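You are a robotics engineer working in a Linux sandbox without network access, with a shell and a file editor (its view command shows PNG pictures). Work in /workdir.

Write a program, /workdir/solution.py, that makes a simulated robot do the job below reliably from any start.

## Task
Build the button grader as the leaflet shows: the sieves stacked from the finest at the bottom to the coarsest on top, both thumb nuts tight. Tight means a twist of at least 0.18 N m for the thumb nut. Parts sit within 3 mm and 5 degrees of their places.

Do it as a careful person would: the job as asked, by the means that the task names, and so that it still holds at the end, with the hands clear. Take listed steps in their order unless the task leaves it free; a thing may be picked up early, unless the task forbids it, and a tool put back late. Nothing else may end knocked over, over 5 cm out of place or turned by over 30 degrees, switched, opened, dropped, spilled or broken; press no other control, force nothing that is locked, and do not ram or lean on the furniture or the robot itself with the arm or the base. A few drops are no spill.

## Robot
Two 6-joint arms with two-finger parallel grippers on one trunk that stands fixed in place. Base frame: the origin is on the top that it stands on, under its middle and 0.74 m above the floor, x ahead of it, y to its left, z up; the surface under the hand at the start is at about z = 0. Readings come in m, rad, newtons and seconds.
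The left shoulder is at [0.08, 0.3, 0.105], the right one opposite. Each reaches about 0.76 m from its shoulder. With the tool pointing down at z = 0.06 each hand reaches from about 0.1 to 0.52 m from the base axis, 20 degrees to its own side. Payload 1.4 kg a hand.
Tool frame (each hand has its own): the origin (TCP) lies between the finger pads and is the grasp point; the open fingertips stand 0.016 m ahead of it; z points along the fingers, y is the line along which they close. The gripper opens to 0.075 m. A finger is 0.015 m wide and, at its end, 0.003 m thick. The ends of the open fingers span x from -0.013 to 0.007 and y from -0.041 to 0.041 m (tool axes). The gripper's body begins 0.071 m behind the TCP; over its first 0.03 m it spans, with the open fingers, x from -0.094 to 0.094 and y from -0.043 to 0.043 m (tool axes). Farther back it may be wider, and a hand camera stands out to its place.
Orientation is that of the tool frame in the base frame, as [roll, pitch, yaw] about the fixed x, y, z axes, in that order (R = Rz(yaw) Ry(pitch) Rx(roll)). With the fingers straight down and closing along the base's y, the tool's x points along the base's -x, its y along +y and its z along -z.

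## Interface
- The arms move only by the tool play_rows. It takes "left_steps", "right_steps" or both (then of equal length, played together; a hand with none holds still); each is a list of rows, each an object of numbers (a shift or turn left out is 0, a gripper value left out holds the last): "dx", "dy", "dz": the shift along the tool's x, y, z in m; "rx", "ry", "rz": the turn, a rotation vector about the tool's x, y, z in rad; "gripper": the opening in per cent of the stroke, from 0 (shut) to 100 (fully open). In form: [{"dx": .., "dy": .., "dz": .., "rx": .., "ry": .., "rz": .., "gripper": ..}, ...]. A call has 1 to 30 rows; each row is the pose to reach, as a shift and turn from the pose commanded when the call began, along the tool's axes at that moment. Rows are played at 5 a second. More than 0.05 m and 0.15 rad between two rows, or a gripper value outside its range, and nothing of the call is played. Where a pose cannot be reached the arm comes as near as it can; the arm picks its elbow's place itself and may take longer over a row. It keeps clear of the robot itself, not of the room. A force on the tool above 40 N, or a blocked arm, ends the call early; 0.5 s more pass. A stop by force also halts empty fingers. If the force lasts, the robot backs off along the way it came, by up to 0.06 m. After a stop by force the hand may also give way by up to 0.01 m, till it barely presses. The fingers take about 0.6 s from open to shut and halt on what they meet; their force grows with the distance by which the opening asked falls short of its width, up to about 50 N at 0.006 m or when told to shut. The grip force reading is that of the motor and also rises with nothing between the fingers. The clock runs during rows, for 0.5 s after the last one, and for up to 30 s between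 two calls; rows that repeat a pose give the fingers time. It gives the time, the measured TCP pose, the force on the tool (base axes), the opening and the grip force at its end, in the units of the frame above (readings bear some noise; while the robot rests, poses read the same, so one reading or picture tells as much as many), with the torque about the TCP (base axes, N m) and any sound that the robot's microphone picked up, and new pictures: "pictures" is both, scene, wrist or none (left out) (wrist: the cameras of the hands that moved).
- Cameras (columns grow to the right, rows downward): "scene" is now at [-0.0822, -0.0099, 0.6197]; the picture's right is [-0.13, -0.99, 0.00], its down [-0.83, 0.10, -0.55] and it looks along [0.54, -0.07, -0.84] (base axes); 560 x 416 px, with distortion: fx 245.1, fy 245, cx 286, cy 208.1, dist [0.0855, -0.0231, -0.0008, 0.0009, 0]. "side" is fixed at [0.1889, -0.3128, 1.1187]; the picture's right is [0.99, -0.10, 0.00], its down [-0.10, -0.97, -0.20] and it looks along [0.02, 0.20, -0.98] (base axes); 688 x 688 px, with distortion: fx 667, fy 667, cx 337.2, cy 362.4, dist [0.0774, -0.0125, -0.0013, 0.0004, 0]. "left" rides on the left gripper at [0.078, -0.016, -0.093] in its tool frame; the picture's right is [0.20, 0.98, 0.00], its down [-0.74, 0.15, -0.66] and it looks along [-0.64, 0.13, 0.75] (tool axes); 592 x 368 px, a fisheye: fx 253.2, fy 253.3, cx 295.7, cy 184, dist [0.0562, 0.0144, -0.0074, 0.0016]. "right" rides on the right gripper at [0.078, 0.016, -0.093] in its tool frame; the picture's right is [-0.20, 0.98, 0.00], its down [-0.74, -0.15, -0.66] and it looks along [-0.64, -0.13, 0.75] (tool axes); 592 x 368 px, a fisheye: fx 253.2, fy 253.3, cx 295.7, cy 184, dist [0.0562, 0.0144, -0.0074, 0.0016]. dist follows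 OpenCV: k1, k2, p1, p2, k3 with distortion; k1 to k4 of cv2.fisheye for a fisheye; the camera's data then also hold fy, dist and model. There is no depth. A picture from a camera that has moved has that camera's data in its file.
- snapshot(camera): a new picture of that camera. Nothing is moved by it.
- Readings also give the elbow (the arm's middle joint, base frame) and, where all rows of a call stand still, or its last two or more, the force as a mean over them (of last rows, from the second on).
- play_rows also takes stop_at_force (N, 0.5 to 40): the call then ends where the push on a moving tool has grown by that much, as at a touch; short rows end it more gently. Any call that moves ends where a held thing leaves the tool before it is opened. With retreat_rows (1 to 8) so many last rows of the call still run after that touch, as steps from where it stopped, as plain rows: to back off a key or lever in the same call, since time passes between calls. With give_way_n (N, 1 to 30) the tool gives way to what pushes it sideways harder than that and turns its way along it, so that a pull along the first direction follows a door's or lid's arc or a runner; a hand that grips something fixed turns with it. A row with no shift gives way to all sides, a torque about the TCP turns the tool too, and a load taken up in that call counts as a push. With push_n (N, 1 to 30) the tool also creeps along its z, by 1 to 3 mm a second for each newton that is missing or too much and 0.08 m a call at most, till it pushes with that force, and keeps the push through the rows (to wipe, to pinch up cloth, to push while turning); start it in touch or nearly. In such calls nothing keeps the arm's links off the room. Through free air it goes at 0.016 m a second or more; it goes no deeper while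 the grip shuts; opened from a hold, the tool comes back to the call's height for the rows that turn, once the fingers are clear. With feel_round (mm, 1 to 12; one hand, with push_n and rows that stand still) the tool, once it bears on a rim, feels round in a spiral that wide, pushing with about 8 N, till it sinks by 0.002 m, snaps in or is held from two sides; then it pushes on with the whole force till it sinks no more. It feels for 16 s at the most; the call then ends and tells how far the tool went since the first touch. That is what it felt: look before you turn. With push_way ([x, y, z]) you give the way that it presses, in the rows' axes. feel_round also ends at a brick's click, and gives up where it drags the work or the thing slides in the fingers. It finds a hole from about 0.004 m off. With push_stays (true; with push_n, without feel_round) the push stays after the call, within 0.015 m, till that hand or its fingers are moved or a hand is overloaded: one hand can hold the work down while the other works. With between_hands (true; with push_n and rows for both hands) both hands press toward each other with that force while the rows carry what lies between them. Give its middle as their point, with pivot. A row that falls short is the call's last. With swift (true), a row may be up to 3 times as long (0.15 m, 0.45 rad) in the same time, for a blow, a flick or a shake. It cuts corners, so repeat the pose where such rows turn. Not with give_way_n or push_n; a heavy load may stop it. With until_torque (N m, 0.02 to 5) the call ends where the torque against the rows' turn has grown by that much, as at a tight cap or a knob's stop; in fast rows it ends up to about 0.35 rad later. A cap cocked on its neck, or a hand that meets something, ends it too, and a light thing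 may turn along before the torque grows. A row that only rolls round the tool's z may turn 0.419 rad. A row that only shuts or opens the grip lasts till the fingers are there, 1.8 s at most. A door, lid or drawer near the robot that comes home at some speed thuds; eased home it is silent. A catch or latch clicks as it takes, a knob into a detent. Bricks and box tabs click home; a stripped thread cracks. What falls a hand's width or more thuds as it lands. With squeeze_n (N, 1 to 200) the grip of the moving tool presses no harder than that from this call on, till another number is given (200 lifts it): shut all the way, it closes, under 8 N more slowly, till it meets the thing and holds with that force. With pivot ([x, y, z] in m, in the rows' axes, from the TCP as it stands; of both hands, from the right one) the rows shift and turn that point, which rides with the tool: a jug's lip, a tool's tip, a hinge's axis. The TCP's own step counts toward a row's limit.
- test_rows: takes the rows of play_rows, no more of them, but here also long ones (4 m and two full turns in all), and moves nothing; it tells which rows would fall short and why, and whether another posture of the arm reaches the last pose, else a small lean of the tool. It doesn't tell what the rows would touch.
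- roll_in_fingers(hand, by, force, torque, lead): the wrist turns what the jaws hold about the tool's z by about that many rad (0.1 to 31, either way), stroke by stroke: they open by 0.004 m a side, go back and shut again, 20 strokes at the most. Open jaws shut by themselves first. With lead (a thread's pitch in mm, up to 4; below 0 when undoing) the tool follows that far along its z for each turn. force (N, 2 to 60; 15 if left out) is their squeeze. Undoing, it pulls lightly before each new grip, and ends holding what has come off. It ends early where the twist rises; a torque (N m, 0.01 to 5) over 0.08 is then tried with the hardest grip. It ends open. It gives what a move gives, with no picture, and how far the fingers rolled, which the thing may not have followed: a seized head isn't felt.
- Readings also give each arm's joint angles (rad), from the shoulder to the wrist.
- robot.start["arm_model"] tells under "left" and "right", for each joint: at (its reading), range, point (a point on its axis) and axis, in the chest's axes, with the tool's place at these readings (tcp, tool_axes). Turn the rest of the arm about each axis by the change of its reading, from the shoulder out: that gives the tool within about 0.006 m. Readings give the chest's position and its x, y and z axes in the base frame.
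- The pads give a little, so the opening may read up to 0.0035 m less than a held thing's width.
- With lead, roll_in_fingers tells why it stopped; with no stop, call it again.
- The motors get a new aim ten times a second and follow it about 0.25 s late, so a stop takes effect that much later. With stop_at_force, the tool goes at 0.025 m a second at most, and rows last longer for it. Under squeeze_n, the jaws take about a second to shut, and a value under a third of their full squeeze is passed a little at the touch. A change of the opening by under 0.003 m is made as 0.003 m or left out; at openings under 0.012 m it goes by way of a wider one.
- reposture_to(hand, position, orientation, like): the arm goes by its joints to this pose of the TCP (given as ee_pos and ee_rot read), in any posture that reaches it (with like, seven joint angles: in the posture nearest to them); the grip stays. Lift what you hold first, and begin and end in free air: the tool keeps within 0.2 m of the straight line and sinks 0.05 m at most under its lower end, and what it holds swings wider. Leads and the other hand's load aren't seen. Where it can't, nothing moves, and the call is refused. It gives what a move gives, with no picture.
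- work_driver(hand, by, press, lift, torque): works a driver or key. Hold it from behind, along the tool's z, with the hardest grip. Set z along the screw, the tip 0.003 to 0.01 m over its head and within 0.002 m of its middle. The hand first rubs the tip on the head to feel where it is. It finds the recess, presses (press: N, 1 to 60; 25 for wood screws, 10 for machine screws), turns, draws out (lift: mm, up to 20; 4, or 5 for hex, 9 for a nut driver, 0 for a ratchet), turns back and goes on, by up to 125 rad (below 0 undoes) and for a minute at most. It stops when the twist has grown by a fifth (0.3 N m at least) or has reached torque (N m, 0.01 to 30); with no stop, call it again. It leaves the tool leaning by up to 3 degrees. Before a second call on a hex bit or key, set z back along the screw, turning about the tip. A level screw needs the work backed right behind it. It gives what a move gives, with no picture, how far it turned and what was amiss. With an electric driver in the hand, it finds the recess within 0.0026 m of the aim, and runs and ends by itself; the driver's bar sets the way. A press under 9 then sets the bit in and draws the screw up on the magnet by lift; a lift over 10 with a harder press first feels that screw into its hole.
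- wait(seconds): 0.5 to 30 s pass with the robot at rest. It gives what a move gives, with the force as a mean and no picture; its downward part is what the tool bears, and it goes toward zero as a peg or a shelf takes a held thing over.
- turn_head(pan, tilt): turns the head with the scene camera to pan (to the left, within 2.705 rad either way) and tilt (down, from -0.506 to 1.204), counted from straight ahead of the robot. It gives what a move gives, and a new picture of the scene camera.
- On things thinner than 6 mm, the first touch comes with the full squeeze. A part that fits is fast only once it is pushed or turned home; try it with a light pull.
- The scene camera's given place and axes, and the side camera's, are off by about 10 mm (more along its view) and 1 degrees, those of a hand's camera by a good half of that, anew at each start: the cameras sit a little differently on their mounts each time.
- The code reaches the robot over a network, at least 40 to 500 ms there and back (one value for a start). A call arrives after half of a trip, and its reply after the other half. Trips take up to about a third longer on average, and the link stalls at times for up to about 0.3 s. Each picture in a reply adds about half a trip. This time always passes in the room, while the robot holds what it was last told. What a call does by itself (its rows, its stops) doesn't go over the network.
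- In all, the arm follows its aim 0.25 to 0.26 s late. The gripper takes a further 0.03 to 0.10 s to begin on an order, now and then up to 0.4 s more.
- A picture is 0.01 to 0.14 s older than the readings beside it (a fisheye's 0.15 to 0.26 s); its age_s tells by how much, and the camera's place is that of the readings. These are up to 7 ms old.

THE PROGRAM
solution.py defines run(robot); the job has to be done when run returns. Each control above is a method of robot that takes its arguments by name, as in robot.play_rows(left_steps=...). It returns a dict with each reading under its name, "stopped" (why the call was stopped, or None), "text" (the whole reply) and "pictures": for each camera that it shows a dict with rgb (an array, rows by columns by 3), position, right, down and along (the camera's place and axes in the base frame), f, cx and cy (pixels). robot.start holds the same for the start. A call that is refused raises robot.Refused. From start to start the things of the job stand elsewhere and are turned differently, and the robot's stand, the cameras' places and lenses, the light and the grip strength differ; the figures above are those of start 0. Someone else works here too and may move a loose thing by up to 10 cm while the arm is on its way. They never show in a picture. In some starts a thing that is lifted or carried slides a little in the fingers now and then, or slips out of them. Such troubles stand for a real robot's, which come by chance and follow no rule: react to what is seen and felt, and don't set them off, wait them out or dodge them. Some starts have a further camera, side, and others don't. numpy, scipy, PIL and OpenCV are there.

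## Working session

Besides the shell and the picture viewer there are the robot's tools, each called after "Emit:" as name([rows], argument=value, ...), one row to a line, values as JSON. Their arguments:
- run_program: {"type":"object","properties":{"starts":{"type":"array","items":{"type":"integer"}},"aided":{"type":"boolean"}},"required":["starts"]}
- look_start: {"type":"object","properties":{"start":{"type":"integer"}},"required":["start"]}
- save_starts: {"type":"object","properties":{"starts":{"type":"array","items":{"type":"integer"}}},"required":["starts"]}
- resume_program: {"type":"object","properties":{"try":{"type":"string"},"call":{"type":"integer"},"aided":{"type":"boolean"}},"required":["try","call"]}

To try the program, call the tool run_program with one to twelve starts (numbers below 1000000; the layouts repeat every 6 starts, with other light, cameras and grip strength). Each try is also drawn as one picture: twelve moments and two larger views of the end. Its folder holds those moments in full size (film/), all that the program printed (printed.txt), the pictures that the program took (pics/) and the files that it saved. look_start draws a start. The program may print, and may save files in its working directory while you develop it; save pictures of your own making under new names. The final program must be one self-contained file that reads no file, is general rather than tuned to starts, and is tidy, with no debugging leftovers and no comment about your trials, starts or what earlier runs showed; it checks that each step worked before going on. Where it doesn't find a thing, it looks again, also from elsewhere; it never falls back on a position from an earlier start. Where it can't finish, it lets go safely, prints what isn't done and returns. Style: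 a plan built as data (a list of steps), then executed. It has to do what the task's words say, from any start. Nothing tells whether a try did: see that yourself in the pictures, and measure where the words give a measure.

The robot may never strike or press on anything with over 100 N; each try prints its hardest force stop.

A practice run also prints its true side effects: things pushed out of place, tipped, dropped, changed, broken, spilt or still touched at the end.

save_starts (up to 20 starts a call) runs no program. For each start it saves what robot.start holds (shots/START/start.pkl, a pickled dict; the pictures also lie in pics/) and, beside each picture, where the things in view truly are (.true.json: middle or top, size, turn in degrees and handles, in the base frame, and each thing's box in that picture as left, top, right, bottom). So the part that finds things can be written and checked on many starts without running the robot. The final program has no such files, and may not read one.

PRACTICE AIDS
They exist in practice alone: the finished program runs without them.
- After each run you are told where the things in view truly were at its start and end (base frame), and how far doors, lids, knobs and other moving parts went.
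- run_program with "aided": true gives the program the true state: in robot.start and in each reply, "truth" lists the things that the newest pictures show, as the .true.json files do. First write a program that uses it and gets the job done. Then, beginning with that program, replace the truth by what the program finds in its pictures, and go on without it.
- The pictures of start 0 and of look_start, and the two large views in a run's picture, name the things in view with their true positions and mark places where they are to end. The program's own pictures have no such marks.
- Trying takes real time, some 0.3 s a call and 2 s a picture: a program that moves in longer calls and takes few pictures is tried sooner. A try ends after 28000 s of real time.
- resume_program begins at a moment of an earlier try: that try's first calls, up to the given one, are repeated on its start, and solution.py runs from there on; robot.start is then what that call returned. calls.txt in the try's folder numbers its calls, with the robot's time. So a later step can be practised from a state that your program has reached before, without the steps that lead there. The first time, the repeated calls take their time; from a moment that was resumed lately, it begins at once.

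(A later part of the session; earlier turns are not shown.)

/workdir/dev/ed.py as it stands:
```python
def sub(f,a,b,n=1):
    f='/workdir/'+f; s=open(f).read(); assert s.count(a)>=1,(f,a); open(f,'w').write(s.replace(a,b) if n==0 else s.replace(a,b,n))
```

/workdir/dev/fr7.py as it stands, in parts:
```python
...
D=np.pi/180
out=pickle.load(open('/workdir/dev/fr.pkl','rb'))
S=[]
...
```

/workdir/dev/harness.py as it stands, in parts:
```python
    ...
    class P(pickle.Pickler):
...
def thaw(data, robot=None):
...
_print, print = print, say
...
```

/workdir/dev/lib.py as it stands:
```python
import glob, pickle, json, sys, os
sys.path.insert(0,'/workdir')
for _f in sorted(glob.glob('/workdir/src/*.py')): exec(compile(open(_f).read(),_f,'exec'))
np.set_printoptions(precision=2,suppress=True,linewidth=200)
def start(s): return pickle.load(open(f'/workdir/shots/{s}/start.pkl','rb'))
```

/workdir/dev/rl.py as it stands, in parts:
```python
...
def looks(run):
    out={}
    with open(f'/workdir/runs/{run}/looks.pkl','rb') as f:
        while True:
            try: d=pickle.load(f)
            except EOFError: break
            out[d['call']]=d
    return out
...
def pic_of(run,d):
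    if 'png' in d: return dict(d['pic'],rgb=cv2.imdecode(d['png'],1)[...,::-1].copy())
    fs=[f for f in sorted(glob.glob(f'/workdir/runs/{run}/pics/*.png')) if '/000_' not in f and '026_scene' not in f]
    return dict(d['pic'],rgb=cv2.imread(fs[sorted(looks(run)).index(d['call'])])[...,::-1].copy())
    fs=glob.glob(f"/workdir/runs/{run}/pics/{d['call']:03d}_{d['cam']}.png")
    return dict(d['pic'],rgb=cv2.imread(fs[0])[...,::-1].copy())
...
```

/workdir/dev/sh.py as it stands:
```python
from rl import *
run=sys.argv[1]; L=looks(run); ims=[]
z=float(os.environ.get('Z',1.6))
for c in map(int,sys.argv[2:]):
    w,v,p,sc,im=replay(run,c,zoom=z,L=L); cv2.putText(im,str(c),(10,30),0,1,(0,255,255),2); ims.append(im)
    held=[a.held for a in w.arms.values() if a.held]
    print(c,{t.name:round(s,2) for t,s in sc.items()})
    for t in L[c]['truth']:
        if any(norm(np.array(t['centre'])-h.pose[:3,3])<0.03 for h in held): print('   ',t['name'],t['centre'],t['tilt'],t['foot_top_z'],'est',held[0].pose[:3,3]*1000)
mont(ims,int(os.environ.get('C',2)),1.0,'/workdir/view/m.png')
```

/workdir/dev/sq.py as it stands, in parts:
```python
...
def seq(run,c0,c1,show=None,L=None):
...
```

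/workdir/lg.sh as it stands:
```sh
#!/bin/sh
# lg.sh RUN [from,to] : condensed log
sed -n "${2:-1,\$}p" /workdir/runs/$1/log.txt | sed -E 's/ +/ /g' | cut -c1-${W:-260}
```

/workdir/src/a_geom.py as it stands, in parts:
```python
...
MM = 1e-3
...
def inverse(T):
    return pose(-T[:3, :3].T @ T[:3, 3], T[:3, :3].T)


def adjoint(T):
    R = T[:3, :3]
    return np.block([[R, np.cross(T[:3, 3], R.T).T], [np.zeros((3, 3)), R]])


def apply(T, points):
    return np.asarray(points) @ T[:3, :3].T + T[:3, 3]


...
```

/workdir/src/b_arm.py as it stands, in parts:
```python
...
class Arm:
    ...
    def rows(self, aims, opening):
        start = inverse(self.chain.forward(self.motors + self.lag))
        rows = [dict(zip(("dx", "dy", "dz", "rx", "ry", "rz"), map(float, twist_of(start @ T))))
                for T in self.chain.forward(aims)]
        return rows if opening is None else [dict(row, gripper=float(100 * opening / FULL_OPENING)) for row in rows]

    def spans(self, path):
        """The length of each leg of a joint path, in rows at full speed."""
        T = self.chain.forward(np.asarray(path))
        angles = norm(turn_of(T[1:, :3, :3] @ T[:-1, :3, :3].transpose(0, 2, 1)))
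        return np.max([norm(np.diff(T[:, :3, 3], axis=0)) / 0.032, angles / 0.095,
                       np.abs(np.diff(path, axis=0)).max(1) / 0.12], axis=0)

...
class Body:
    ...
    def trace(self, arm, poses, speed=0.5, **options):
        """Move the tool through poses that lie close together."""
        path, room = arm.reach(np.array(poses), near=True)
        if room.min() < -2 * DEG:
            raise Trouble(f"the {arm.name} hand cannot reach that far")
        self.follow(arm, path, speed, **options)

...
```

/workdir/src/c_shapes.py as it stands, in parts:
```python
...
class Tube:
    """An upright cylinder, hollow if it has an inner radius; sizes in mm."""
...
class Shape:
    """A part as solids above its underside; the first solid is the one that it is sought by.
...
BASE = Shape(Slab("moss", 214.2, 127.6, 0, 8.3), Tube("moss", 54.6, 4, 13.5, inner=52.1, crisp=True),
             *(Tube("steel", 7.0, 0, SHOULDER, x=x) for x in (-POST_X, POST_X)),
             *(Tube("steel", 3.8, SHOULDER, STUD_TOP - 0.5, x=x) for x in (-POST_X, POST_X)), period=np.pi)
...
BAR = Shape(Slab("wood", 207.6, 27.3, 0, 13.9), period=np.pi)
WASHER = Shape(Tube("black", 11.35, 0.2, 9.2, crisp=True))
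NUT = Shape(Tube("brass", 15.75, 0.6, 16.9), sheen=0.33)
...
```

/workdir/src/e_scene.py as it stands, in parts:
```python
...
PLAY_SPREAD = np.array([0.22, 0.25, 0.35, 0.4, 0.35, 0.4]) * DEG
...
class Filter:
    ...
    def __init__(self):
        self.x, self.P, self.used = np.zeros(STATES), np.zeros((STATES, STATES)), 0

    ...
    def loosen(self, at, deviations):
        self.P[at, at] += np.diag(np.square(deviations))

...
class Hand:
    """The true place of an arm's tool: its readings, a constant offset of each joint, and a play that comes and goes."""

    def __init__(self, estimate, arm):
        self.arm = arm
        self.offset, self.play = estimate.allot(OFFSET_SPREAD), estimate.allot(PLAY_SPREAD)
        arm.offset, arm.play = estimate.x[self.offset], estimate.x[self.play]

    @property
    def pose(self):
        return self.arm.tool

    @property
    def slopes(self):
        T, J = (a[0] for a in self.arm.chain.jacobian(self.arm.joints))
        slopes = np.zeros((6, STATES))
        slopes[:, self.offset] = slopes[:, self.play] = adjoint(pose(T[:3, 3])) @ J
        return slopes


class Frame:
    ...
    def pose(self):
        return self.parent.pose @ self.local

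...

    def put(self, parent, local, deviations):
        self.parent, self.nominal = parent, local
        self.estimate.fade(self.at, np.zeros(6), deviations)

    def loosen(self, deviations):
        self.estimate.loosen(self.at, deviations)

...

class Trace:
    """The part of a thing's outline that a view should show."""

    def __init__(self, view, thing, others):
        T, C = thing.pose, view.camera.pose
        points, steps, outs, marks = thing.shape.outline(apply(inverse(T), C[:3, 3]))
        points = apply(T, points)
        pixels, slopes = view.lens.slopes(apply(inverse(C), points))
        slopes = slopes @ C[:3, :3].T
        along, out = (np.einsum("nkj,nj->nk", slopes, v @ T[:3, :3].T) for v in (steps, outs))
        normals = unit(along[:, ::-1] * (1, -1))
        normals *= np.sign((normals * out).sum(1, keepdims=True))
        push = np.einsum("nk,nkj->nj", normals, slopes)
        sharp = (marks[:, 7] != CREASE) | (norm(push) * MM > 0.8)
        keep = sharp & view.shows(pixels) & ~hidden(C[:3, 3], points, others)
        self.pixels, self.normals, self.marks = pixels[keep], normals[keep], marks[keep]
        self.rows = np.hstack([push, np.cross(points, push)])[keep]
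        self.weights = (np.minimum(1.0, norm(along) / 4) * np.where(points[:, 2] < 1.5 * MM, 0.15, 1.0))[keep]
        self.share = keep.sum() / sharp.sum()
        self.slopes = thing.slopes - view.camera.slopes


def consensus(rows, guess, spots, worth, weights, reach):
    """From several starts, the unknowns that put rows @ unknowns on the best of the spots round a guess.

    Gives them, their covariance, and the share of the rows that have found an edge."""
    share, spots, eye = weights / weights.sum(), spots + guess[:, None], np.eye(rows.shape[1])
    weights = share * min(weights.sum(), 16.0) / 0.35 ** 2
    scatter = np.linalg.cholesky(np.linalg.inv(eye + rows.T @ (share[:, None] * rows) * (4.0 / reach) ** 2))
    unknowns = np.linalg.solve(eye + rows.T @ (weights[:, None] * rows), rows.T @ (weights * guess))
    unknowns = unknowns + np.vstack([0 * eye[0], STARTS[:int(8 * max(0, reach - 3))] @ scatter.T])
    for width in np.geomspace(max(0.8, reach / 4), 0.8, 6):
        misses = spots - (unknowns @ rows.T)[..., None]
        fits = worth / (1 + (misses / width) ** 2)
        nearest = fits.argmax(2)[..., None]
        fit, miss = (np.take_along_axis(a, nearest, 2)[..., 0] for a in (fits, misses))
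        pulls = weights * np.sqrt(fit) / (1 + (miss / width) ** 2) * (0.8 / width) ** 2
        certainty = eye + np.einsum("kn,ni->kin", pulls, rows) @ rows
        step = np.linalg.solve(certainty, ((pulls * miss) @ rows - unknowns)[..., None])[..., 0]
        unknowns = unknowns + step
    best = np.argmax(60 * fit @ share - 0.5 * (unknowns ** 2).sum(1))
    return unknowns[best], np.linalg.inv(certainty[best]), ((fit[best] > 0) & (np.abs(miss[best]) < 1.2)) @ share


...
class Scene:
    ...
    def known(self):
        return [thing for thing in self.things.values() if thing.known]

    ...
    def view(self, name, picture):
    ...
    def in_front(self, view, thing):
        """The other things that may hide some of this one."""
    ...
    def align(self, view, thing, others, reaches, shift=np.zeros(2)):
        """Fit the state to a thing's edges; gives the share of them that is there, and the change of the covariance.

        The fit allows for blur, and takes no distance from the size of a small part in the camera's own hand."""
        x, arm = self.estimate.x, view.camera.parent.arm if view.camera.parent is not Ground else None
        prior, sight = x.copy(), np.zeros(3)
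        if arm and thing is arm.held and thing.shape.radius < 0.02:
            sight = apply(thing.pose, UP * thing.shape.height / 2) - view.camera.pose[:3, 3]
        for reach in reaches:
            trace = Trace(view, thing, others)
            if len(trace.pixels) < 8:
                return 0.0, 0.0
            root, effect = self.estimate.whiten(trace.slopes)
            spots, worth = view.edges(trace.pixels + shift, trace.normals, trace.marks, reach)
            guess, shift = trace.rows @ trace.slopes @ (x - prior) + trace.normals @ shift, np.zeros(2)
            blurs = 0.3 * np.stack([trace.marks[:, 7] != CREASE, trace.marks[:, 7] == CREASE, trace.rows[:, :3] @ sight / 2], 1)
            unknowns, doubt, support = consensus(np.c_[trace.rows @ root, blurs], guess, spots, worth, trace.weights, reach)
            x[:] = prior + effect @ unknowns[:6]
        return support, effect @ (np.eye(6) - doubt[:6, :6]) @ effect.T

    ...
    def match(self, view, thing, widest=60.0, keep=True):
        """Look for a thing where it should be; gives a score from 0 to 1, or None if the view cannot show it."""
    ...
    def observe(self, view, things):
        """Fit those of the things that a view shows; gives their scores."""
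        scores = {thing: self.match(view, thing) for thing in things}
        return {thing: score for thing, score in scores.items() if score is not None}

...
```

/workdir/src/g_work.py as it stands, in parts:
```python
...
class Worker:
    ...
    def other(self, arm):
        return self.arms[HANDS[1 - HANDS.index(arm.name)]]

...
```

View /workdir/view/m.png

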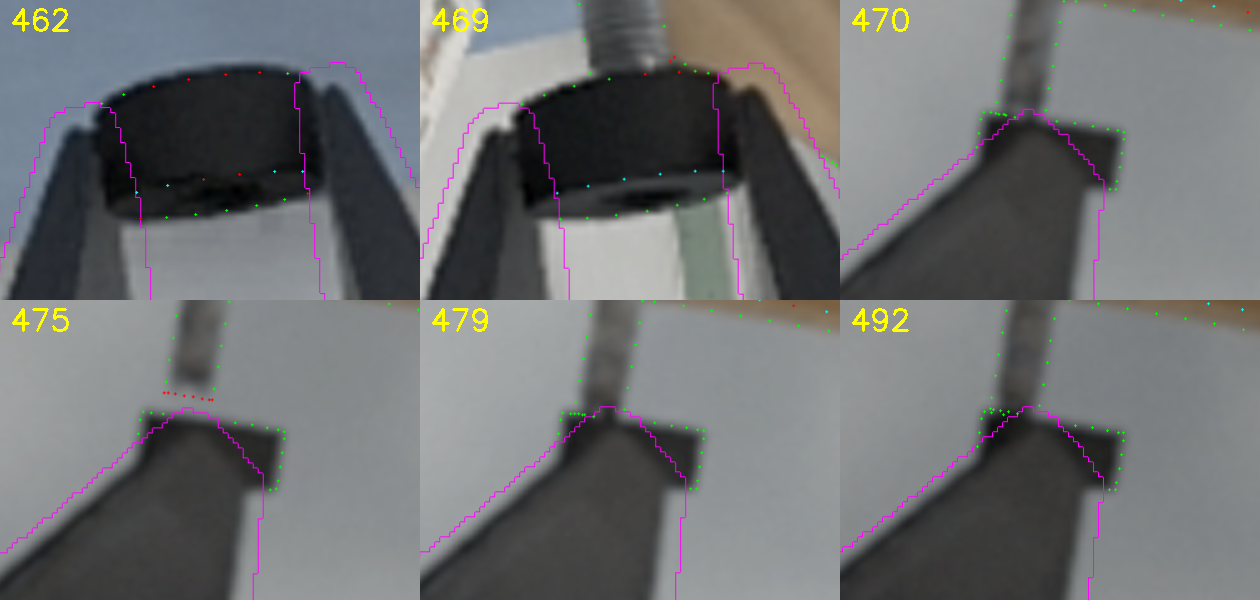

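```bash
cd /workdir && cat > dev/sq2.py <<'E'
from sq import *
import lib
if os.environ.get('WS'):
    a=list(map(float,os.environ['WS'].split(','))); lib.WASHER.__init__(Tube("black",*a,crisp=True))
if os.environ.get('NS'):
    a=list(map(float,os.environ['NS'].split(','))); lib.NUT.__init__(Tube("brass",*a),sheen=0.33)
kind=sys.argv[1]; allw=[]; allo=[]
for run in sys.argv[2:]:
    L=looks(run); cur=None; spans=[]
    for c,d in L.items():
        w=thaw(d['state']); h=[a.held.name for a in w.arms.values() if a.held]
        h=h[0] if h and kind in h[0] else None
        if h!=cur and h: spans.append([h,c,c])
        if h: spans[-1][2]=c
        cur=h
    for h,a,b in spans:
        o=[x for x in seq(run,a,min(b,a+45),L=L)[1:] if x[3] is not None]
        if not o: continue
        own=[x[3] for x in o if x[1]]; wit=[x[3] for x in o if not x[1] and x[2]]
        print(run[4:],h,a,'own',len(own),own[0],own[-1],'minscore',round(min(x[2] or 0 for x in o if x[1]),2),'| wit',len(wit),'/',sum(not x[1] for x in o),*([np.mean(wit,0),np.abs(wit).max(0)] if wit else []))
        allw+=wit; allo+=own
print('wit',np.mean(allw,0),np.std(allw,0)*10,'own',np.mean(allo,0),np.std(allo,0)*10)
E
R="025_start6 025_start7 025_start8 025_start9 025_start10 025_start11"; (python3 dev/sq2.py washer $R > /tmp/a.txt &  python3 dev/sq2.py nut $R > /tmp/b.txt; wait); cat /tmp/a.txt /tmp/b.txt; WS=11.45,0.1,9.8 python3 dev/sq2.py washer $R | tail -1
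```

```text
start6 left washer 445 own 9 [0.7 1.8 0.1] [ 1.0  1.3 -0.4] minscore 0.7 | wit 8 / 8 [ 1.0  1.3 -0.1] [1.2 1.6 0.5]
start6 right washer 506 own 10 [ 0.3 -0.7 -0.0] [ 0.8 -1.1 -0.5] minscore 0.69 | wit 8 / 8 [ 0.1 -0.8 -0.3] [0.3 1.5 0.8]
start7 left washer 639 own 9 [-0.6  0.1  0.4] [ 0.5 -0.2 -0.1] minscore 0.59 | wit 7 / 8 [ 0.2 -0.3 -0.2] [0.5 0.6 0.7]
start7 right washer 732 own 10 [-0.6 -0.2  3.8] [ 0.1 -0.3 -0.0] minscore 0.68 | wit 9 / 9 [0.4 0.0 0.2] [0.9 0.6 0.7]
start8 left washer 525 own 7 [ 0.8  1.0 -0.8] [1.0 0.0 0.1] minscore 0.66 | wit 6 / 6 [ 1.2  0.3 -0.2] [1.7 0.8 0.6]
start8 right washer 579 own 10 [-0.5 -0.9  0.0] [-0.1 -1.7 -0.6] minscore 0.58 | wit 9 / 9 [-0.3 -1.4 -0.4] [0.8 1.9 0.9]
start9 left washer 560 own 5 [-1.1 -0.5  0.1] [ 0.3 -0.3 -0.8] minscore 0.65 | wit 3 / 4 [-0.5 -0.4 -1.2] [0.7 0.6 1.3]
start10 left washer 417 own 5 [-0.4 -0.0 -0.7] [-0.2 -0.3 -0.3] minscore 0.66 | wit 4 / 4 [-0.5 -0.5 -0.6] [1.1 0.7 0.8]
start10 right washer 462 own 10 [-0.7  0.3  0.4] [ 0.3 -0.2 -0.2] minscore 1.0 | wit 9 / 9 [ 0.4 -0.2  0.0] [0.6 0.7 0.8]
start10 right washer 603 own 10 [-0.6  0.2  0.8] [ 0.2 -0.2  0.3] minscore 0.95 | wit 9 / 9 [ 0.4 -0.5 -0.0] [0.7 0.8 0.5]
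start10 right washer 768 own 10 [ 0.6 -0.6  0.6] [ 0.6 -0.4  0.3] minscore 0.9 | wit 9 / 9 [ 0.3 -0.4  0.3] [0.6 0.7 0.9]
start10 right washer 914 own 5 [-1.5 -0.7  1.2] [0.2 1.0 0.2] minscore 0.71 | wit 4 / 4 [ 0.4  0.4 -0.1] [0.6 1.0 0.3]
start11 left washer 577 own 5 [-0.7  0.0  0.8] [-0.8  0.2 -0.2] minscore 0.67 | wit 4 / 4 [-0.5  0.1 -0.2] [0.7 0.5 0.5]
start11 right washer 620 own 3 [0.4 0.1 0.4] [ 1.2  0.7 -0.3] minscore 0.78 | wit 2 / 2 [ 1.1  0.6 -0.6] [1.1 0.7 0.9]
wit [ 0.3 -0.2 -0.1] [5.4 7.2 4.6] own [ 0.1 -0.2  0.0] [6.6 7.2 6.3]
start6 left nut 597 own 5 [ 1.7  0.6 -0.0] [-0.6  1.9 -0.6] minscore 0.85 | wit 0 / 0
start6 right nut 633 own 6 [ 0.6 -0.1 -1.0] [ 1.0 -0.4 -1.0] minscore 0.92 | wit 0 / 0
start7 left nut 806 own 4 [ 0.1 -0.1 -0.4] [-1.3 -0.2 -0.1] minscore 0.92 | wit 0 / 0
start7 right nut 839 own 6 [-1.0  0.0  0.4] [-0.5  0.1 -0.5] minscore 0.92 | wit 0 / 0
start7 right nut 879 own 10 [0.1 0.0 1.5] [ 1.1 -1.3 -0.0] minscore 0.81 | wit 5 / 5 [ 0.3 -1.0 -0.4] [0.9 1.4 0.6]
start8 left nut 644 own 5 [3.5 1.2 2.2] [-1.1  1.0 -0.4] minscore 0.91 | wit 0 / 0
start8 right nut 732 own 4 [-0.9 -0.3 -0.1] [-1.4  0.1 -0.1] minscore 0.92 | wit 0 / 0
start10 left nut 959 own 9 [-0.2  0.5  0.3] [-0.8 -0.0 -1.3] minscore 0.27 | wit 4 / 4 [-1.1  0.7 -3.1] [1.4 1.1 5.7]
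start10 right nut 1022 own 11 [-2.5 -0.7 -2.5] [-1.7 -1.0 -0.5] minscore 0.4 | wit 0 / 0
start11 left nut 653 own 4 [-0.1  0.3  3.5] [-2.0 -0.2 -0.2] minscore 0 | wit 0 / 0
start11 right nut 689 own 5 [ 0.0  0.1 -2.2] [-0.2  0.3 -1.2] minscore 0.8 | wit 0 / 0
wit [-0.3 -0.2 -1.6] [ 7.7  9.5 17.3] own [-0.3 -0.0 -0.5] [12.3  6.5 11.1]
wit [ 0.2 -0.2 -0.4] [5.4 6.9 4.6] own [ 0.0 -0.2 -0.2] [6.9 7.0 5.7]
```

```bash
cd /workdir && python3 dev/sq.py 025_start10 959 999 959 962 977 984 985 998; cp view/m.png view/m1.png; python3 dev/sq.py 025_start11 653 666 653 656 662; cp view/m.png view/m2.png; python3 dev/sq.py 025_start10 1022 1045 1022 1026 1029;  python3 - <<'E'
import cv2,numpy as np
cv2.imwrite('/workdir/view/m.png',np.vstack([cv2.imread('/workdir/view/'+f) for f in ('m1.png','m2.png','m.png')]))
E
```

```text
959 left 1.0 0 [-0.4  5.2  0.8] sd [2.0 0.2 0.7]
962 left 1.0 0.93 [-0.2  0.5  0.3] sd [2.0 0.2 0.7]
965 left 1.0 0.9 [-0.9 -0.1  0.4] sd [2.0 0.2 0.7]
969 left 1.0 0.98 [-1.4 -0.2  0.6] sd [2.1 0.2 0.7]
973 left 0.84 0.97 [-1.3  0.1  0.9] sd [2.1 0.2 0.8]
977 left 1.0 0.78 [-0.8 -0.3  0.5] sd [2.1 0.2 0.8]
983 left 1.0 0.94 [-0.8  0.3  0.6] sd [2.2 0.2 0.8]
984 right 1.0 0.61 [-0.8  0.8 -5.7] sd [0.4 0.6 0.4]
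988 left 0.27 0.98 [-0.7  0.8 -5.6] sd [0.6 0.6 0.6]
989 right 0.96 0.58 [-1.4  1.0 -2.9] sd [0.4 0.6 0.3]
992 left 0.4 0.95 [-1.4  1.1 -2.9] sd [0.6 0.6 0.6]
993 right 1.0 0.81 [-0.8  1.1 -2.6] sd [0.4 0.6 0.3]
997 left 0.87 0.87 [-0.8 -0.0 -1.3] sd [0.6 0.2 0.3]
998 right 0.99 0.6 [-1.3 -0.2 -1.1] sd [0.5 0.2 0.2]
653 left 1.0 0 [-3.2  0.4 -1.5] sd [1.8 0.3 0.7]
656 left None 0.96 [-0.1  0.3  3.5] sd [1.9 0.3 0.9]
659 left 0.96 0.84 [-2.3  0.3  0.3] sd [1.8 0.3 0.6]
662 left 0.95 0.95 [-1.5  0.1  0.4] sd [1.8 0.3 0.7]
666 left 1.0 0.86 [-2.0 -0.2 -0.2] sd [1.8 0.3 0.7]
1022 right 0.0 0 [ 6.6  3.8 -1.4] sd [2.4 0.6 1.1]
1026 right 0.4 0.86 [-2.5 -0.7 -2.5] sd [2.4 0.6 1.2]
1029 right 0.8 0.79 [-2.3  0.4 -0.6] sd [2.3 0.4 0.6]
1033 right 1.0 0.92 [-2.5 -0.0 -0.9] sd [2.2 0.3 0.7]
1037 right 0.79 0.88 [-1.2  0.5 -0.8] sd [2.2 0.3 0.7]
1041 right 0.93 0.88 [-1.2 -0.5 -0.8] sd [2.2 0.3 0.7]
1045 right 0.92 0.91 [-1.6 -0.5 -1.3] sd [2.3 0.2 0.8]
```

View /workdir/view/m.png

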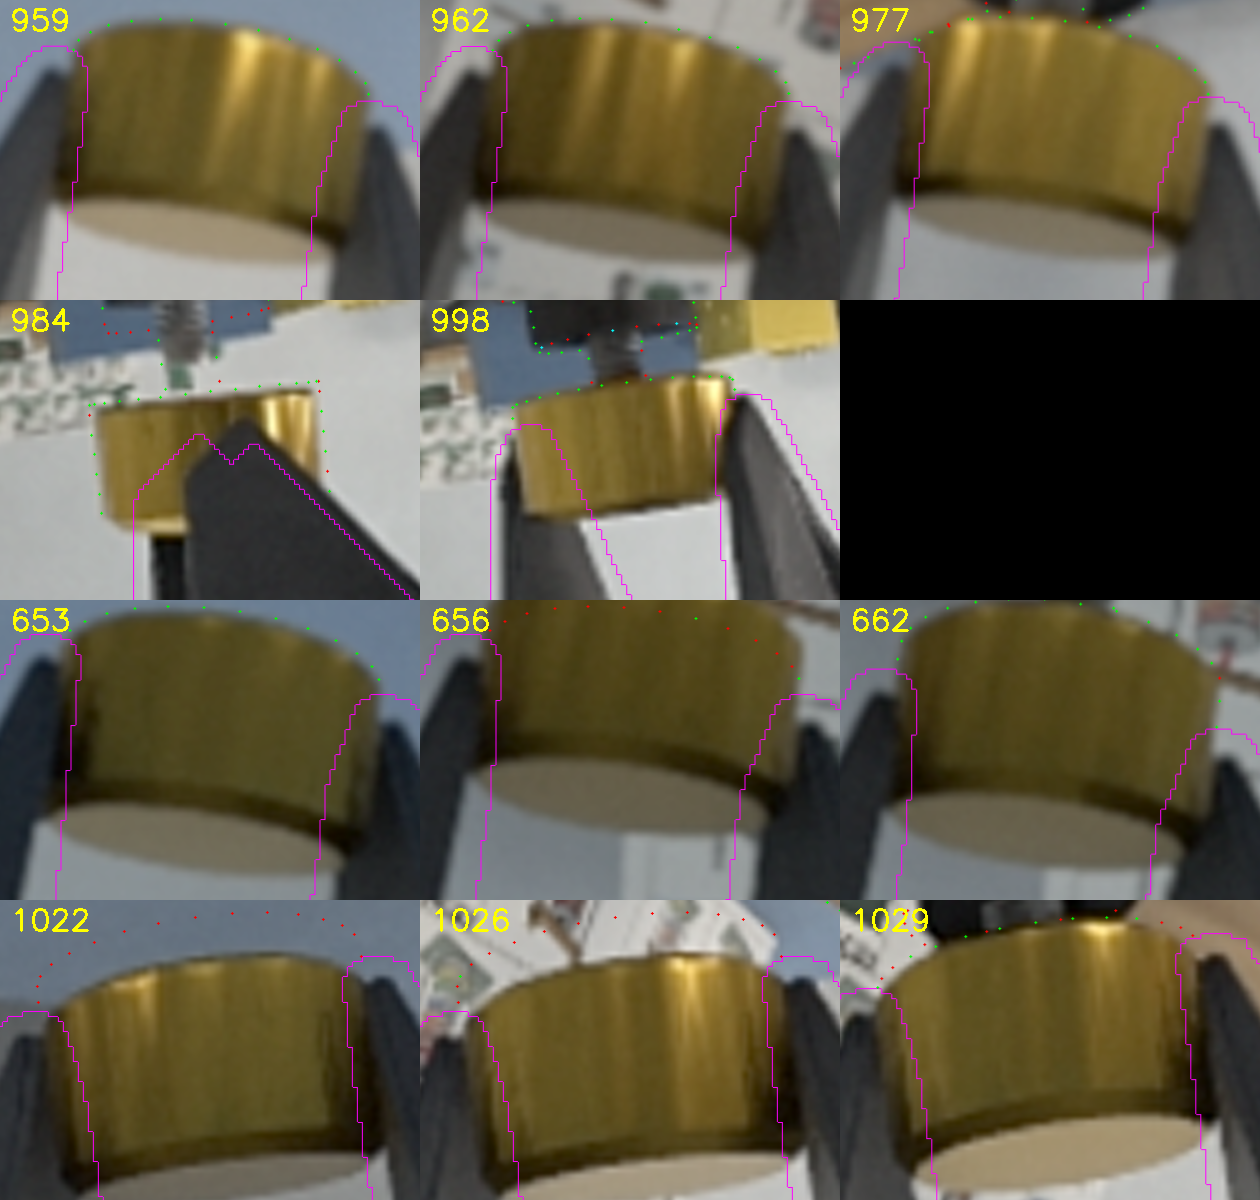

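```bash
cd /workdir && Z=2 C=1 python3 dev/sh.py 025_start10 984; python3 - <<'E'
import sys; sys.path.insert(0,'dev')
from rl import *
d=looks('025_start10')[984]; w=thaw(d['state']); v=w.scene.view(d['cam'],pic_of('',d))
tr=Trace(v,w.base,w.scene.in_front(v,w.base)); S=tr.slopes; P=w.scene.estimate.P
C=adjoint(inverse(w.base.pose@pose((0.086,0,0.237))))@S; print(np.sqrt(np.diag(C@P@C.T))*np.r_[1000,1000,1000,57,57,57], len(tr.pixels))
E
grep -h " look " runs/025_*/log.txt | grep -o "base:[0-9.]*" | cut -d: -f2 | sort | awk '{b=int($1*10); n[b]++} END{for(i=0;i<=10;i++) print i/10, n[i]}'
```

```text
984 {'base': np.float64(0.62), 'bar': np.float64(0.14), 'lid': np.float64(0.87), 'left nut': np.float64(0.59), 'left washer': np.float64(0.09)}
    rubber washer [0.315, 0.169, 0.222] 0 [0.217, 0.227] est [320.2 166.8 241.8]
    thumb nut [0.316, 0.166, 0.25] 3 [0.241, 0.26] est [320.2 166.8 241.8]
[1.9 2.9 3.4 0.7 0.4 0.4] 20
0 
0.1 
0.2 
0.3 
0.4 9
0.5 41
0.6 86
0.7 220
0.8 341
0.9 403
1 16
```

View /workdir/view/m.png

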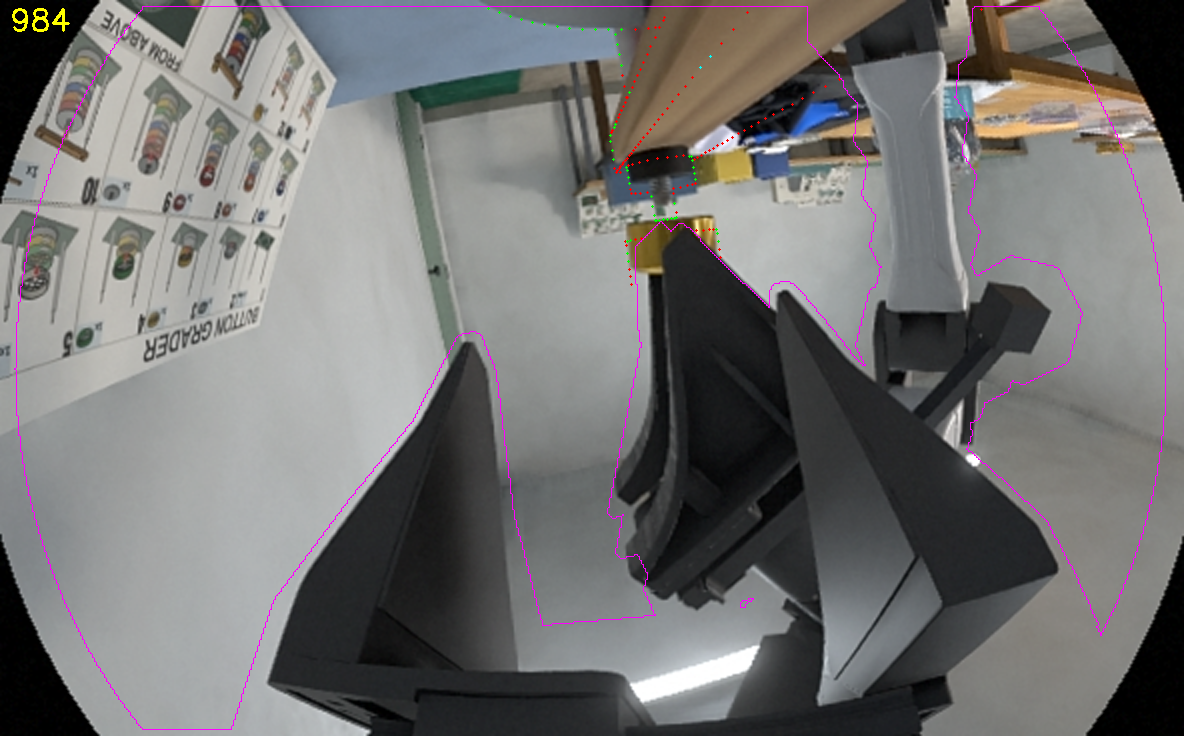

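```bash
cd /workdir && cat > /tmp/e2.py <<'E'
import sys; sys.path.insert(0,'/workdir/dev')
from ed import sub
f='src/e_scene.py'
sub(f,'''class Trace:
''','''class Stack:
    """The base and the parts on it as one rigid thing, for a first loose fit."""

    solids, radius, height = (), BASE.radius, BASE.height

    def __init__(self, base, parts):
        self.base, self.parts, self.shape = base, parts, self

    @property
    def pose(self):
        return self.base.pose

    @property
    def slopes(self):
        return self.base.slopes

    def outline(self, eye):
        found = [np.hstack(self.base.shape.outline(eye))]
        for part in self.parts:
            T = part.local
            points, steps, outs, marks = part.shape.outline(apply(inverse(T), eye))
            found.append(np.c_[apply(T, points), steps @ T[:3, :3].T, outs @ T[:3, :3].T, marks])
        return np.split(np.vstack(found), [3, 6, 9], axis=1)


class Trace:
''')
sub(f,'''    share, spots, eye = weights / weights.sum(), spots + guess[:, None], np.eye(rows.shape[1])
    weights = share * min(weights.sum(), 16.0) / 0.35 ** 2
''','''    share, spots, eye = weights / weights.sum(), spots + guess[:, None], np.eye(rows.shape[1])
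    weights = weights / 0.35 ** 2
''')
sub(f,'''            unknowns, doubt, support = consensus(np.c_[trace.rows @ root, blurs], guess, spots, worth, trace.weights, reach)
''','''            weights = trace.weights * min(1.0, (1.0 if isinstance(thing, Stack) else 16.0) / trace.weights.sum())
            unknowns, doubt, support = consensus(np.c_[trace.rows @ root, blurs], guess, spots, worth, weights, reach)
''')
sub(f,'''        scores = {thing: self.match(view, thing) for thing in things}
''','''        steady = [thing for thing in things if thing.parent is self.base and thing.doubt < 1.5 * MM]
        if steady:
            self.match(view, Stack(self.base, steady))
        scores = {thing: self.match(view, thing) for thing in things}
''')
sub(f,'''    def put(self, parent, local, deviations):''','''    @property
    def doubt(self):
        return np.sqrt(np.diag(self.estimate.P[self.at, self.at])[:3].max())

    def put(self, parent, local, deviations):''')
sub('src/c_shapes.py','WASHER = Shape(Tube("black", 11.35, 0.2, 9.2, crisp=True))','WASHER = Shape(Tube("black", 11.4, 0.2, 9.6, crisp=True))')
E
python3 /tmp/e2.py; python3 dev/sq.py 025_start10 977 999 984 989 993 998; time python3 dev/sh.py 025_start7 79 83 ; W=200 ./lg.sh 025_start7 | awk -F'[][ ]' '$2>=72 && $2<=100' | grep -v want
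```

```text
977 left 0.92 0.78 [ 0.3 -0.2  0.1] sd [1.0 0.2 0.4]
983 left 1.0 0.92 [0.3 0.3 0.2] sd [1.1 0.2 0.4]
984 right 1.0 0.84 [-0.6  0.1  0.2] sd [0.4 0.6 0.3]
988 left 1.0 0.97 [-0.6  0.2  0.2] sd [0.6 0.2 0.3]
989 right 1.0 0.84 [-0.5  0.2  0.1] sd [0.4 0.2 0.2]
992 left 0.84 0.97 [-0.6  0.3  0.0] sd [0.6 0.2 0.3]
993 right 1.0 0.77 [-0.5  0.3  0.1] sd [0.4 0.2 0.2]
997 left 0.93 0.85 [-1.0 -0.4 -0.4] sd [0.6 0.2 0.3]
998 right 1.0 0.8 [-0.9 -0.4 -0.3] sd [0.5 0.1 0.2]
79 {'base': np.float64(0.48), 'orange': np.float64(0.52), 'red': np.float64(0.47), 'bar': np.float64(0.9), 'pan': np.float64(0.91)}
    catch pan [0.249, -0.068, 0.029] 1 [0.014, 0.043] est [241.5 -70.1  19.5]
83 {'base': np.float64(0.49), 'orange': np.float64(0.61), 'red': np.float64(0.51), 'bar': np.float64(0.91), 'pan': np.float64(0.89)}
    catch pan [0.249, -0.068, 0.029] 2 [0.014, 0.044] est [241.3 -70.4  19.7]
[75 114s] look right base:0.47 pan:0.88 | pan [-6.9 -1.0 3.8] tilt 0.4/1; base [-5.0 -5.3 0.4] tilt 0.1/0 yaw -1.2;
[75 114s] hover [-0.7 0.0 -3.3 0.4 -0.1 -0.2]
[79 118s] look right base:0.48 pan:0.91 | pan [-6.8 -1.8 3.9] tilt 0.4/1; base [-5.0 -5.3 0.4] tilt 0.1/0 yaw -1.2;
[79 118s] hover [-0.8 -0.1 -3.4 0.4 -0.1 -0.1]
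[83 122s] look right base:0.50 pan:0.89 | pan [-6.8 -1.8 4.0] tilt 0.6/2; base [-5.0 -5.3 0.4] tilt 0.1/0 yaw -1.2;
[83 122s] hover [-0.7 -0.0 -3.5 0.1 -0.5 -0.3]
[87 127s] look right base:0.46 pan:0.78 | pan [-6.7 -1.5 4.7] tilt 1.7/3; base [-5.0 -5.3 0.4] tilt 0.1/0 yaw -1.2;
[87 127s] hover [ 3.1 -2.9 -0.2 -1.7 -0.3 -1.1]
[91 131s] look right base:0.46 pan:0.77 | pan [-7.2 -1.8 4.9] tilt 1.5/3; base [-4.9 -5.3 0.4] tilt 0.1/0 yaw -1.2;
[91 131s] hover [ 2.7 -2.5 -0.5 -1.4 -0.3 -1.4]
[95 135s] look right pan:0.79 | pan [-6.8 -1.9 5.1] tilt 1.3/2; base [-4.9 -5.3 0.4] tilt 0.1/0 yaw -1.2;
[95 135s] hover [ 2.2 -2.3 -0.6 -1.3 -0.3 -1.5]
[99 139s] look right pan:0.78 | pan [-6.8 -1.9 5.2] tilt 1.4/2; base [-4.9 -5.3 0.4] tilt 0.1/0 yaw -1.2;
[99 139s] hover [ 2.2 -2.3 -0.7 -1.3 -0.3 -1.6]
real	0m1.002s
user	0m1.567s
sys	0m0.112s
```

View /workdir/view/m.png

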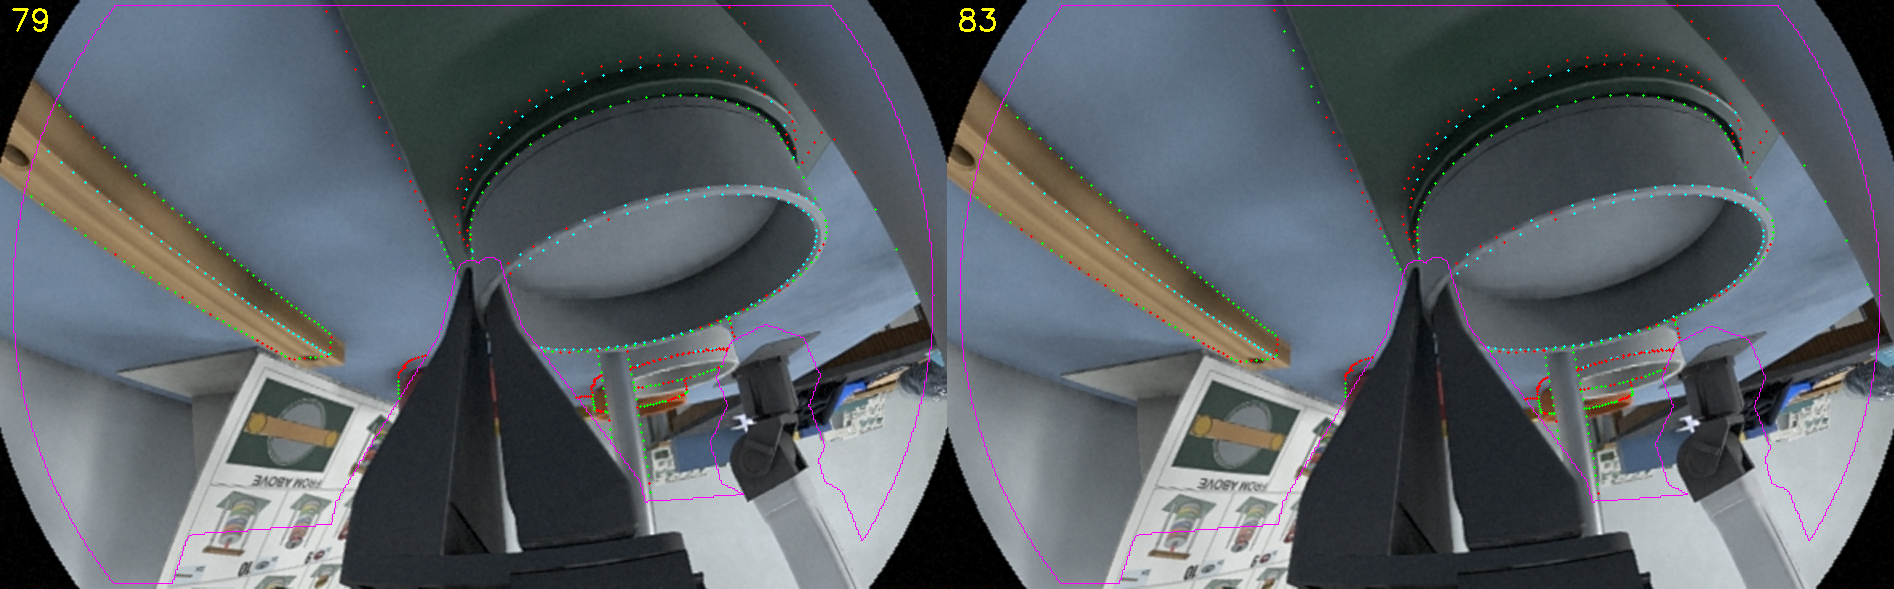

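```bash
cd /workdir && W=200 ./lg.sh 025_start7 | awk -F'[][ ]' '$2>=58 && $2<=135' | grep -v "want" | grep -v "hover" | head -30; cat > dev/so.py <<'E'
from rl import *
np.set_printoptions(precision=1,floatmode='fixed',suppress=True,linewidth=240)
for run in sys.argv[1:]:
    for c,d in looks(run).items():
        if d['cam']=='scene': continue
        w=thaw(d['state']); arm=w.arms[d['cam']]
        if not w.base.known or not (arm.held or w.other(arm).held): continue
        sc=w.scene; v=sc.view(d['cam'],pic_of(run,d))
        steady=[t for t in sc.known() if t.parent is w.base and t.doubt<1.5*MM]
        if steady: sc.match(v,Stack(w.base,steady))
        x,P=sc.estimate.x.copy(),sc.estimate.P.copy()
        s=sc.match(v,w.base)
        if s is None or s>0.65: continue
        A=inverse(w.base.pose)@arm.tool; out=[]
        for k in (1,2.5):
            sc.estimate.x[:]=x; sc.estimate.P=P.copy(); sc.estimate.loosen(sc.hands[d['cam']].play,k*PLAY_SPREAD)
            s2=sc.match(v,w.base) or 0; out+=[f'{s2:.2f}',((inverse(w.base.pose)@arm.tool)-A)[:3,3]*1000]
        print(run[4:],c,(arm.held or w.other(arm).held).name,'own' if arm.held else 'wit',f'{s:.2f}',*out)
E
python3 dev/so.py 025_start6 025_start7 025_start8 > /tmp/a.txt & python3 dev/so.py 025_start9 025_start10 025_start11 > /tmp/b.txt; wait; cat /tmp/a.txt /tmp/b.txt | wc -l;  cat /tmp/a.txt /tmp/b.txt | head -70
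```

```text
[59 97s] look right base:0.47 pan:0.89 | pan [-7.5 -1.5 3.9] tilt 0.8/1; base [-5.1 -5.5 0.4] tilt 0.1/0 yaw -1.3;
[63 101s] look right base:0.46 pan:0.89 | pan [-7.2 -1.1 4.6] tilt 0.4/1; base [-5.1 -5.4 0.4] tilt 0.1/0 yaw -1.3;
[67 106s] look right base:0.49 pan:0.90 | pan [-7.0 -1.1 4.7] tilt 0.5/1; base [-5.1 -5.4 0.4] tilt 0.1/0 yaw -1.3;
[71 110s] look right base:0.50 pan:0.91 | pan [-6.9 -1.0 3.8] tilt 0.5/1; base [-5.0 -5.3 0.4] tilt 0.1/0 yaw -1.2;
[75 114s] look right base:0.47 pan:0.88 | pan [-6.9 -1.0 3.8] tilt 0.4/1; base [-5.0 -5.3 0.4] tilt 0.1/0 yaw -1.2;
[79 118s] look right base:0.48 pan:0.91 | pan [-6.8 -1.8 3.9] tilt 0.4/1; base [-5.0 -5.3 0.4] tilt 0.1/0 yaw -1.2;
[83 122s] look right base:0.50 pan:0.89 | pan [-6.8 -1.8 4.0] tilt 0.6/2; base [-5.0 -5.3 0.4] tilt 0.1/0 yaw -1.2;
[87 127s] look right base:0.46 pan:0.78 | pan [-6.7 -1.5 4.7] tilt 1.7/3; base [-5.0 -5.3 0.4] tilt 0.1/0 yaw -1.2;
[91 131s] look right base:0.46 pan:0.77 | pan [-7.2 -1.8 4.9] tilt 1.5/3; base [-4.9 -5.3 0.4] tilt 0.1/0 yaw -1.2;
[95 135s] look right pan:0.79 | pan [-6.8 -1.9 5.1] tilt 1.3/2; base [-4.9 -5.3 0.4] tilt 0.1/0 yaw -1.2;
[99 139s] look right pan:0.78 | pan [-6.8 -1.9 5.2] tilt 1.4/2; base [-4.9 -5.3 0.4] tilt 0.1/0 yaw -1.2;
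[103 144s] look right pan:0.79 | pan [-6.7 -1.8 5.1] tilt 1.2/2; base [-4.9 -5.3 0.4] tilt 0.1/0 yaw -1.2;
[105 147s] Trying to set the pan into the ring: the pan cannot be lined up with its place.
[110 160s] chose 4.65 right 165.0 [ -3.6 -48.5 26.5 0.0 0.0 0.0]
[113 164s] look right base:0.88 pan:0.96 | base [-5.1 -5.6 0.4] tilt 0.1/0 yaw -1.3; pan [-9.7 -4.8 -0.4] tilt 0.0/0;
[116 167s] look right base:0.79 pan:0.94 | base [-5.2 -5.6 0.4] tilt 0.1/0 yaw -1.3; pan [-9.9 -4.9 -0.4] tilt 0.0/0;
[119 170s] look right base:0.72 pan:0.84 | base [-5.3 -5.4 0.4] tilt 0.1/0 yaw -1.4; pan [-10.3 -5.1 -0.4] tilt 0.1/0;
[123 176s] look right base:0.89 pan:0.85 | pan [-9.1 -4.9 -0.7] tilt 1.9/1; base [-5.3 -5.4 0.4] tilt 0.1/0 yaw -1.3;
[126 183s] look right base:0.63 pan:0.90 | pan [-7.0 -5.2 0.6] tilt 1.1/2; base [-5.5 -5.6 0.4] tilt 0.1/0 yaw -1.3;
[129 186s] look right base:0.63 pan:0.91 | pan [-6.4 -3.6 0.6] tilt 0.9/1; base [-5.6 -5.6 0.4] tilt 0.1/0 yaw -1.3;
[133 190s] look right base:0.60 pan:0.93 | pan [-6.4 -5.3 0.5] tilt 0.4/1; base [-5.6 -5.6 0.4] tilt 0.1/0 yaw -1.3;
49
start6 85 yellow own 0.60 0.61 [ 0.0  0.0 -0.2] 0.61 [ 0.0  0.0 -0.2]
start6 88 yellow own 0.60 0.58 [0.1 0.2 0.2] 0.57 [0.1 0.3 0.3]
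start6 92 yellow own 0.57 0.59 [-0.0  0.1 -0.1] 0.59 [-0.0  0.2 -0.0]
start6 96 yellow own 0.56 0.56 [-0.0  0.0  0.1] 0.56 [-0.0  0.1  0.1]
start6 99 yellow own 0.54 0.55 [0.0 0.3 0.1] 0.55 [0.1 0.4 0.1]
start6 306 red own 0.65 0.65 [0.0 0.1 0.0] 0.67 [-0.0  0.2 -0.7]
start6 309 red own 0.64 0.65 [0.1 0.0 0.1] 0.63 [ 0.2 -0.3 -0.0]
start6 329 red own 0.62 0.62 [ 0.0 -0.2  0.0] 0.62 [ 0.1 -0.4  0.1]
start6 333 red own 0.61 0.63 [ 0.0  0.0 -0.1] 0.62 [ 0.0  0.1 -0.3]
start6 400 bar own 0.60 0.59 [-0.5  0.4 -0.7] 0.62 [-1.2  1.3 -2.3]
start7 56 pan own 0.51 0.49 [-0.0 -0.2  0.4] 0.52 [ 2.3 -0.9 -1.7]
start7 59 pan own 0.48 0.51 [-0.2 -0.3  0.8] 0.52 [ 2.2 -0.9 -1.0]
start7 63 pan own 0.46 0.47 [ 0.4 -0.6  0.5] 0.62 [-2.3 -1.5 -3.7]
start7 67 pan own 0.49 0.49 [-0.3 -0.0  0.4] 0.51 [ 1.6 -0.6 -0.8]
start7 71 pan own 0.50 0.50 [-0.3 -0.0  0.4] 0.64 [-2.3 -1.4 -4.0]
start7 75 pan own 0.46 0.50 [-0.3 -0.5  0.9] 0.67 [-2.2 -1.5 -3.9]
start7 79 pan own 0.48 0.48 [-0.4 -0.3  0.8] 0.51 [ 2.6 -0.8 -1.8]
start7 83 pan own 0.49 0.50 [-0.5 -0.5  1.2] 0.65 [-2.0 -1.5 -4.0]
start7 91 pan own 0.47 0.49 [-0.3 -0.5  1.0] 0.65 [-1.8 -1.7 -4.3]
start7 126 pan own 0.62 0.63 [ 0.1 -0.0 -0.1] 0.73 [ 1.0 -0.3 -1.1]
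start7 129 pan own 0.63 0.70 [-0.4 -0.4 -2.0] 0.71 [-0.8 -0.4 -1.1]
start7 133 pan own 0.60 0.63 [-0.0 -0.0 -0.2] 0.65 [ 0.6 -0.3 -1.0]
start8 92 yellow own 0.52 0.70 [-1.0 -0.8 -2.8] 0.71 [-1.0 -1.0 -3.0]
start8 95 yellow own 0.59 0.59 [-0.2 -0.0 -1.7] 0.64 [-0.2  0.0 -2.1]
start8 99 yellow own 0.58 0.67 [-0.2  0.1 -1.7] 0.62 [-0.4 -0.7 -2.3]
start8 103 yellow own 0.58 0.63 [-0.1 -0.0 -1.5] 0.63 [-0.3 -0.9 -2.3]
start8 106 yellow own 0.61 0.66 [-0.2 -0.8 -2.0] 0.66 [-0.3 -0.9 -2.1]
start8 110 yellow own 0.58 0.66 [-0.2 -0.7 -1.6] 0.66 [-0.3 -0.8 -1.5]
start8 210 white own 0.58 0.59 [ 0.3  0.0 -0.1] 0.58 [0.7 0.3 0.3]
start8 258 blue own 0.58 0.84 [2.2 0.6 1.3] 0.84 [2.3 0.5 1.2]
start9 59 pan own 0.64 0.70 [-0.2 -0.1  0.2] 0.69 [-0.2 -0.0  0.2]
start9 88 yellow own 0.65 0.64 [ 0.0 -0.0 -0.0] 0.64 [ 0.0 -0.0 -0.0]
start9 91 yellow own 0.64 0.64 [0.0 0.0 0.0] 0.65 [-0.0  0.1  0.1]
start9 95 yellow own 0.59 0.60 [-0.0  0.0 -0.0] 0.59 [-0.1  0.0  0.1]
start9 98 yellow own 0.63 0.63 [-0.0 -0.0  0.1] 0.62 [-0.1 -0.0  0.2]
start9 189 white own 0.52 0.52 [-0.1  0.0 -0.1] 0.51 [-0.3 -0.0  0.0]
start9 203 white own 0.64 0.66 [0.1 0.1 0.0] 0.70 [ 0.2 -0.2 -0.1]
start9 517 bar own 0.59 0.58 [-0.5  0.2 -0.6] 0.58 [-1.0  0.7 -1.8]
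start10 232 orange own 0.62 0.62 [ 0.0 -0.1 -0.1] 0.61 [ 0.1 -0.2 -0.1]
start10 240 orange own 0.64 0.64 [ 0.0 -0.1 -0.0] 0.64 [ 0.1 -0.2 -0.0]
start10 244 orange own 0.65 0.64 [ 0.0 -0.1  0.1] 0.65 [ 0.0 -0.2  0.1]
start10 306 lid own 0.63 0.65 [-0.0  0.0 -0.1] 0.72 [ 0.9 -1.5  1.1]
start10 309 lid own 0.62 0.78 [ 0.2  0.3 -0.5] 0.73 [ 0.2  0.5 -0.5]
start10 320 lid own 0.62 0.65 [0.0 0.2 0.1] 0.65 [-0.0  0.7  0.6]
start10 340 lid own 0.65 0.68 [-0.0  0.2  0.1] 0.69 [-0.1  0.3  0.1]
start11 211 white own 0.55 0.53 [0.0 0.0 0.0] 0.59 [-1.3 -1.1 -0.7]
start11 224 white own 0.64 0.64 [ 0.1 -0.1 -0.2] 0.65 [ 0.3 -0.3 -0.3]
start11 390 bar own 0.64 0.62 [ 0.3 -0.1 -0.3] 0.62 [ 0.5 -0.2 -0.6]
start11 393 bar own 0.55 0.75 [-0.7  1.0  2.0] 0.81 [-4.2  0.3 -1.4]
```

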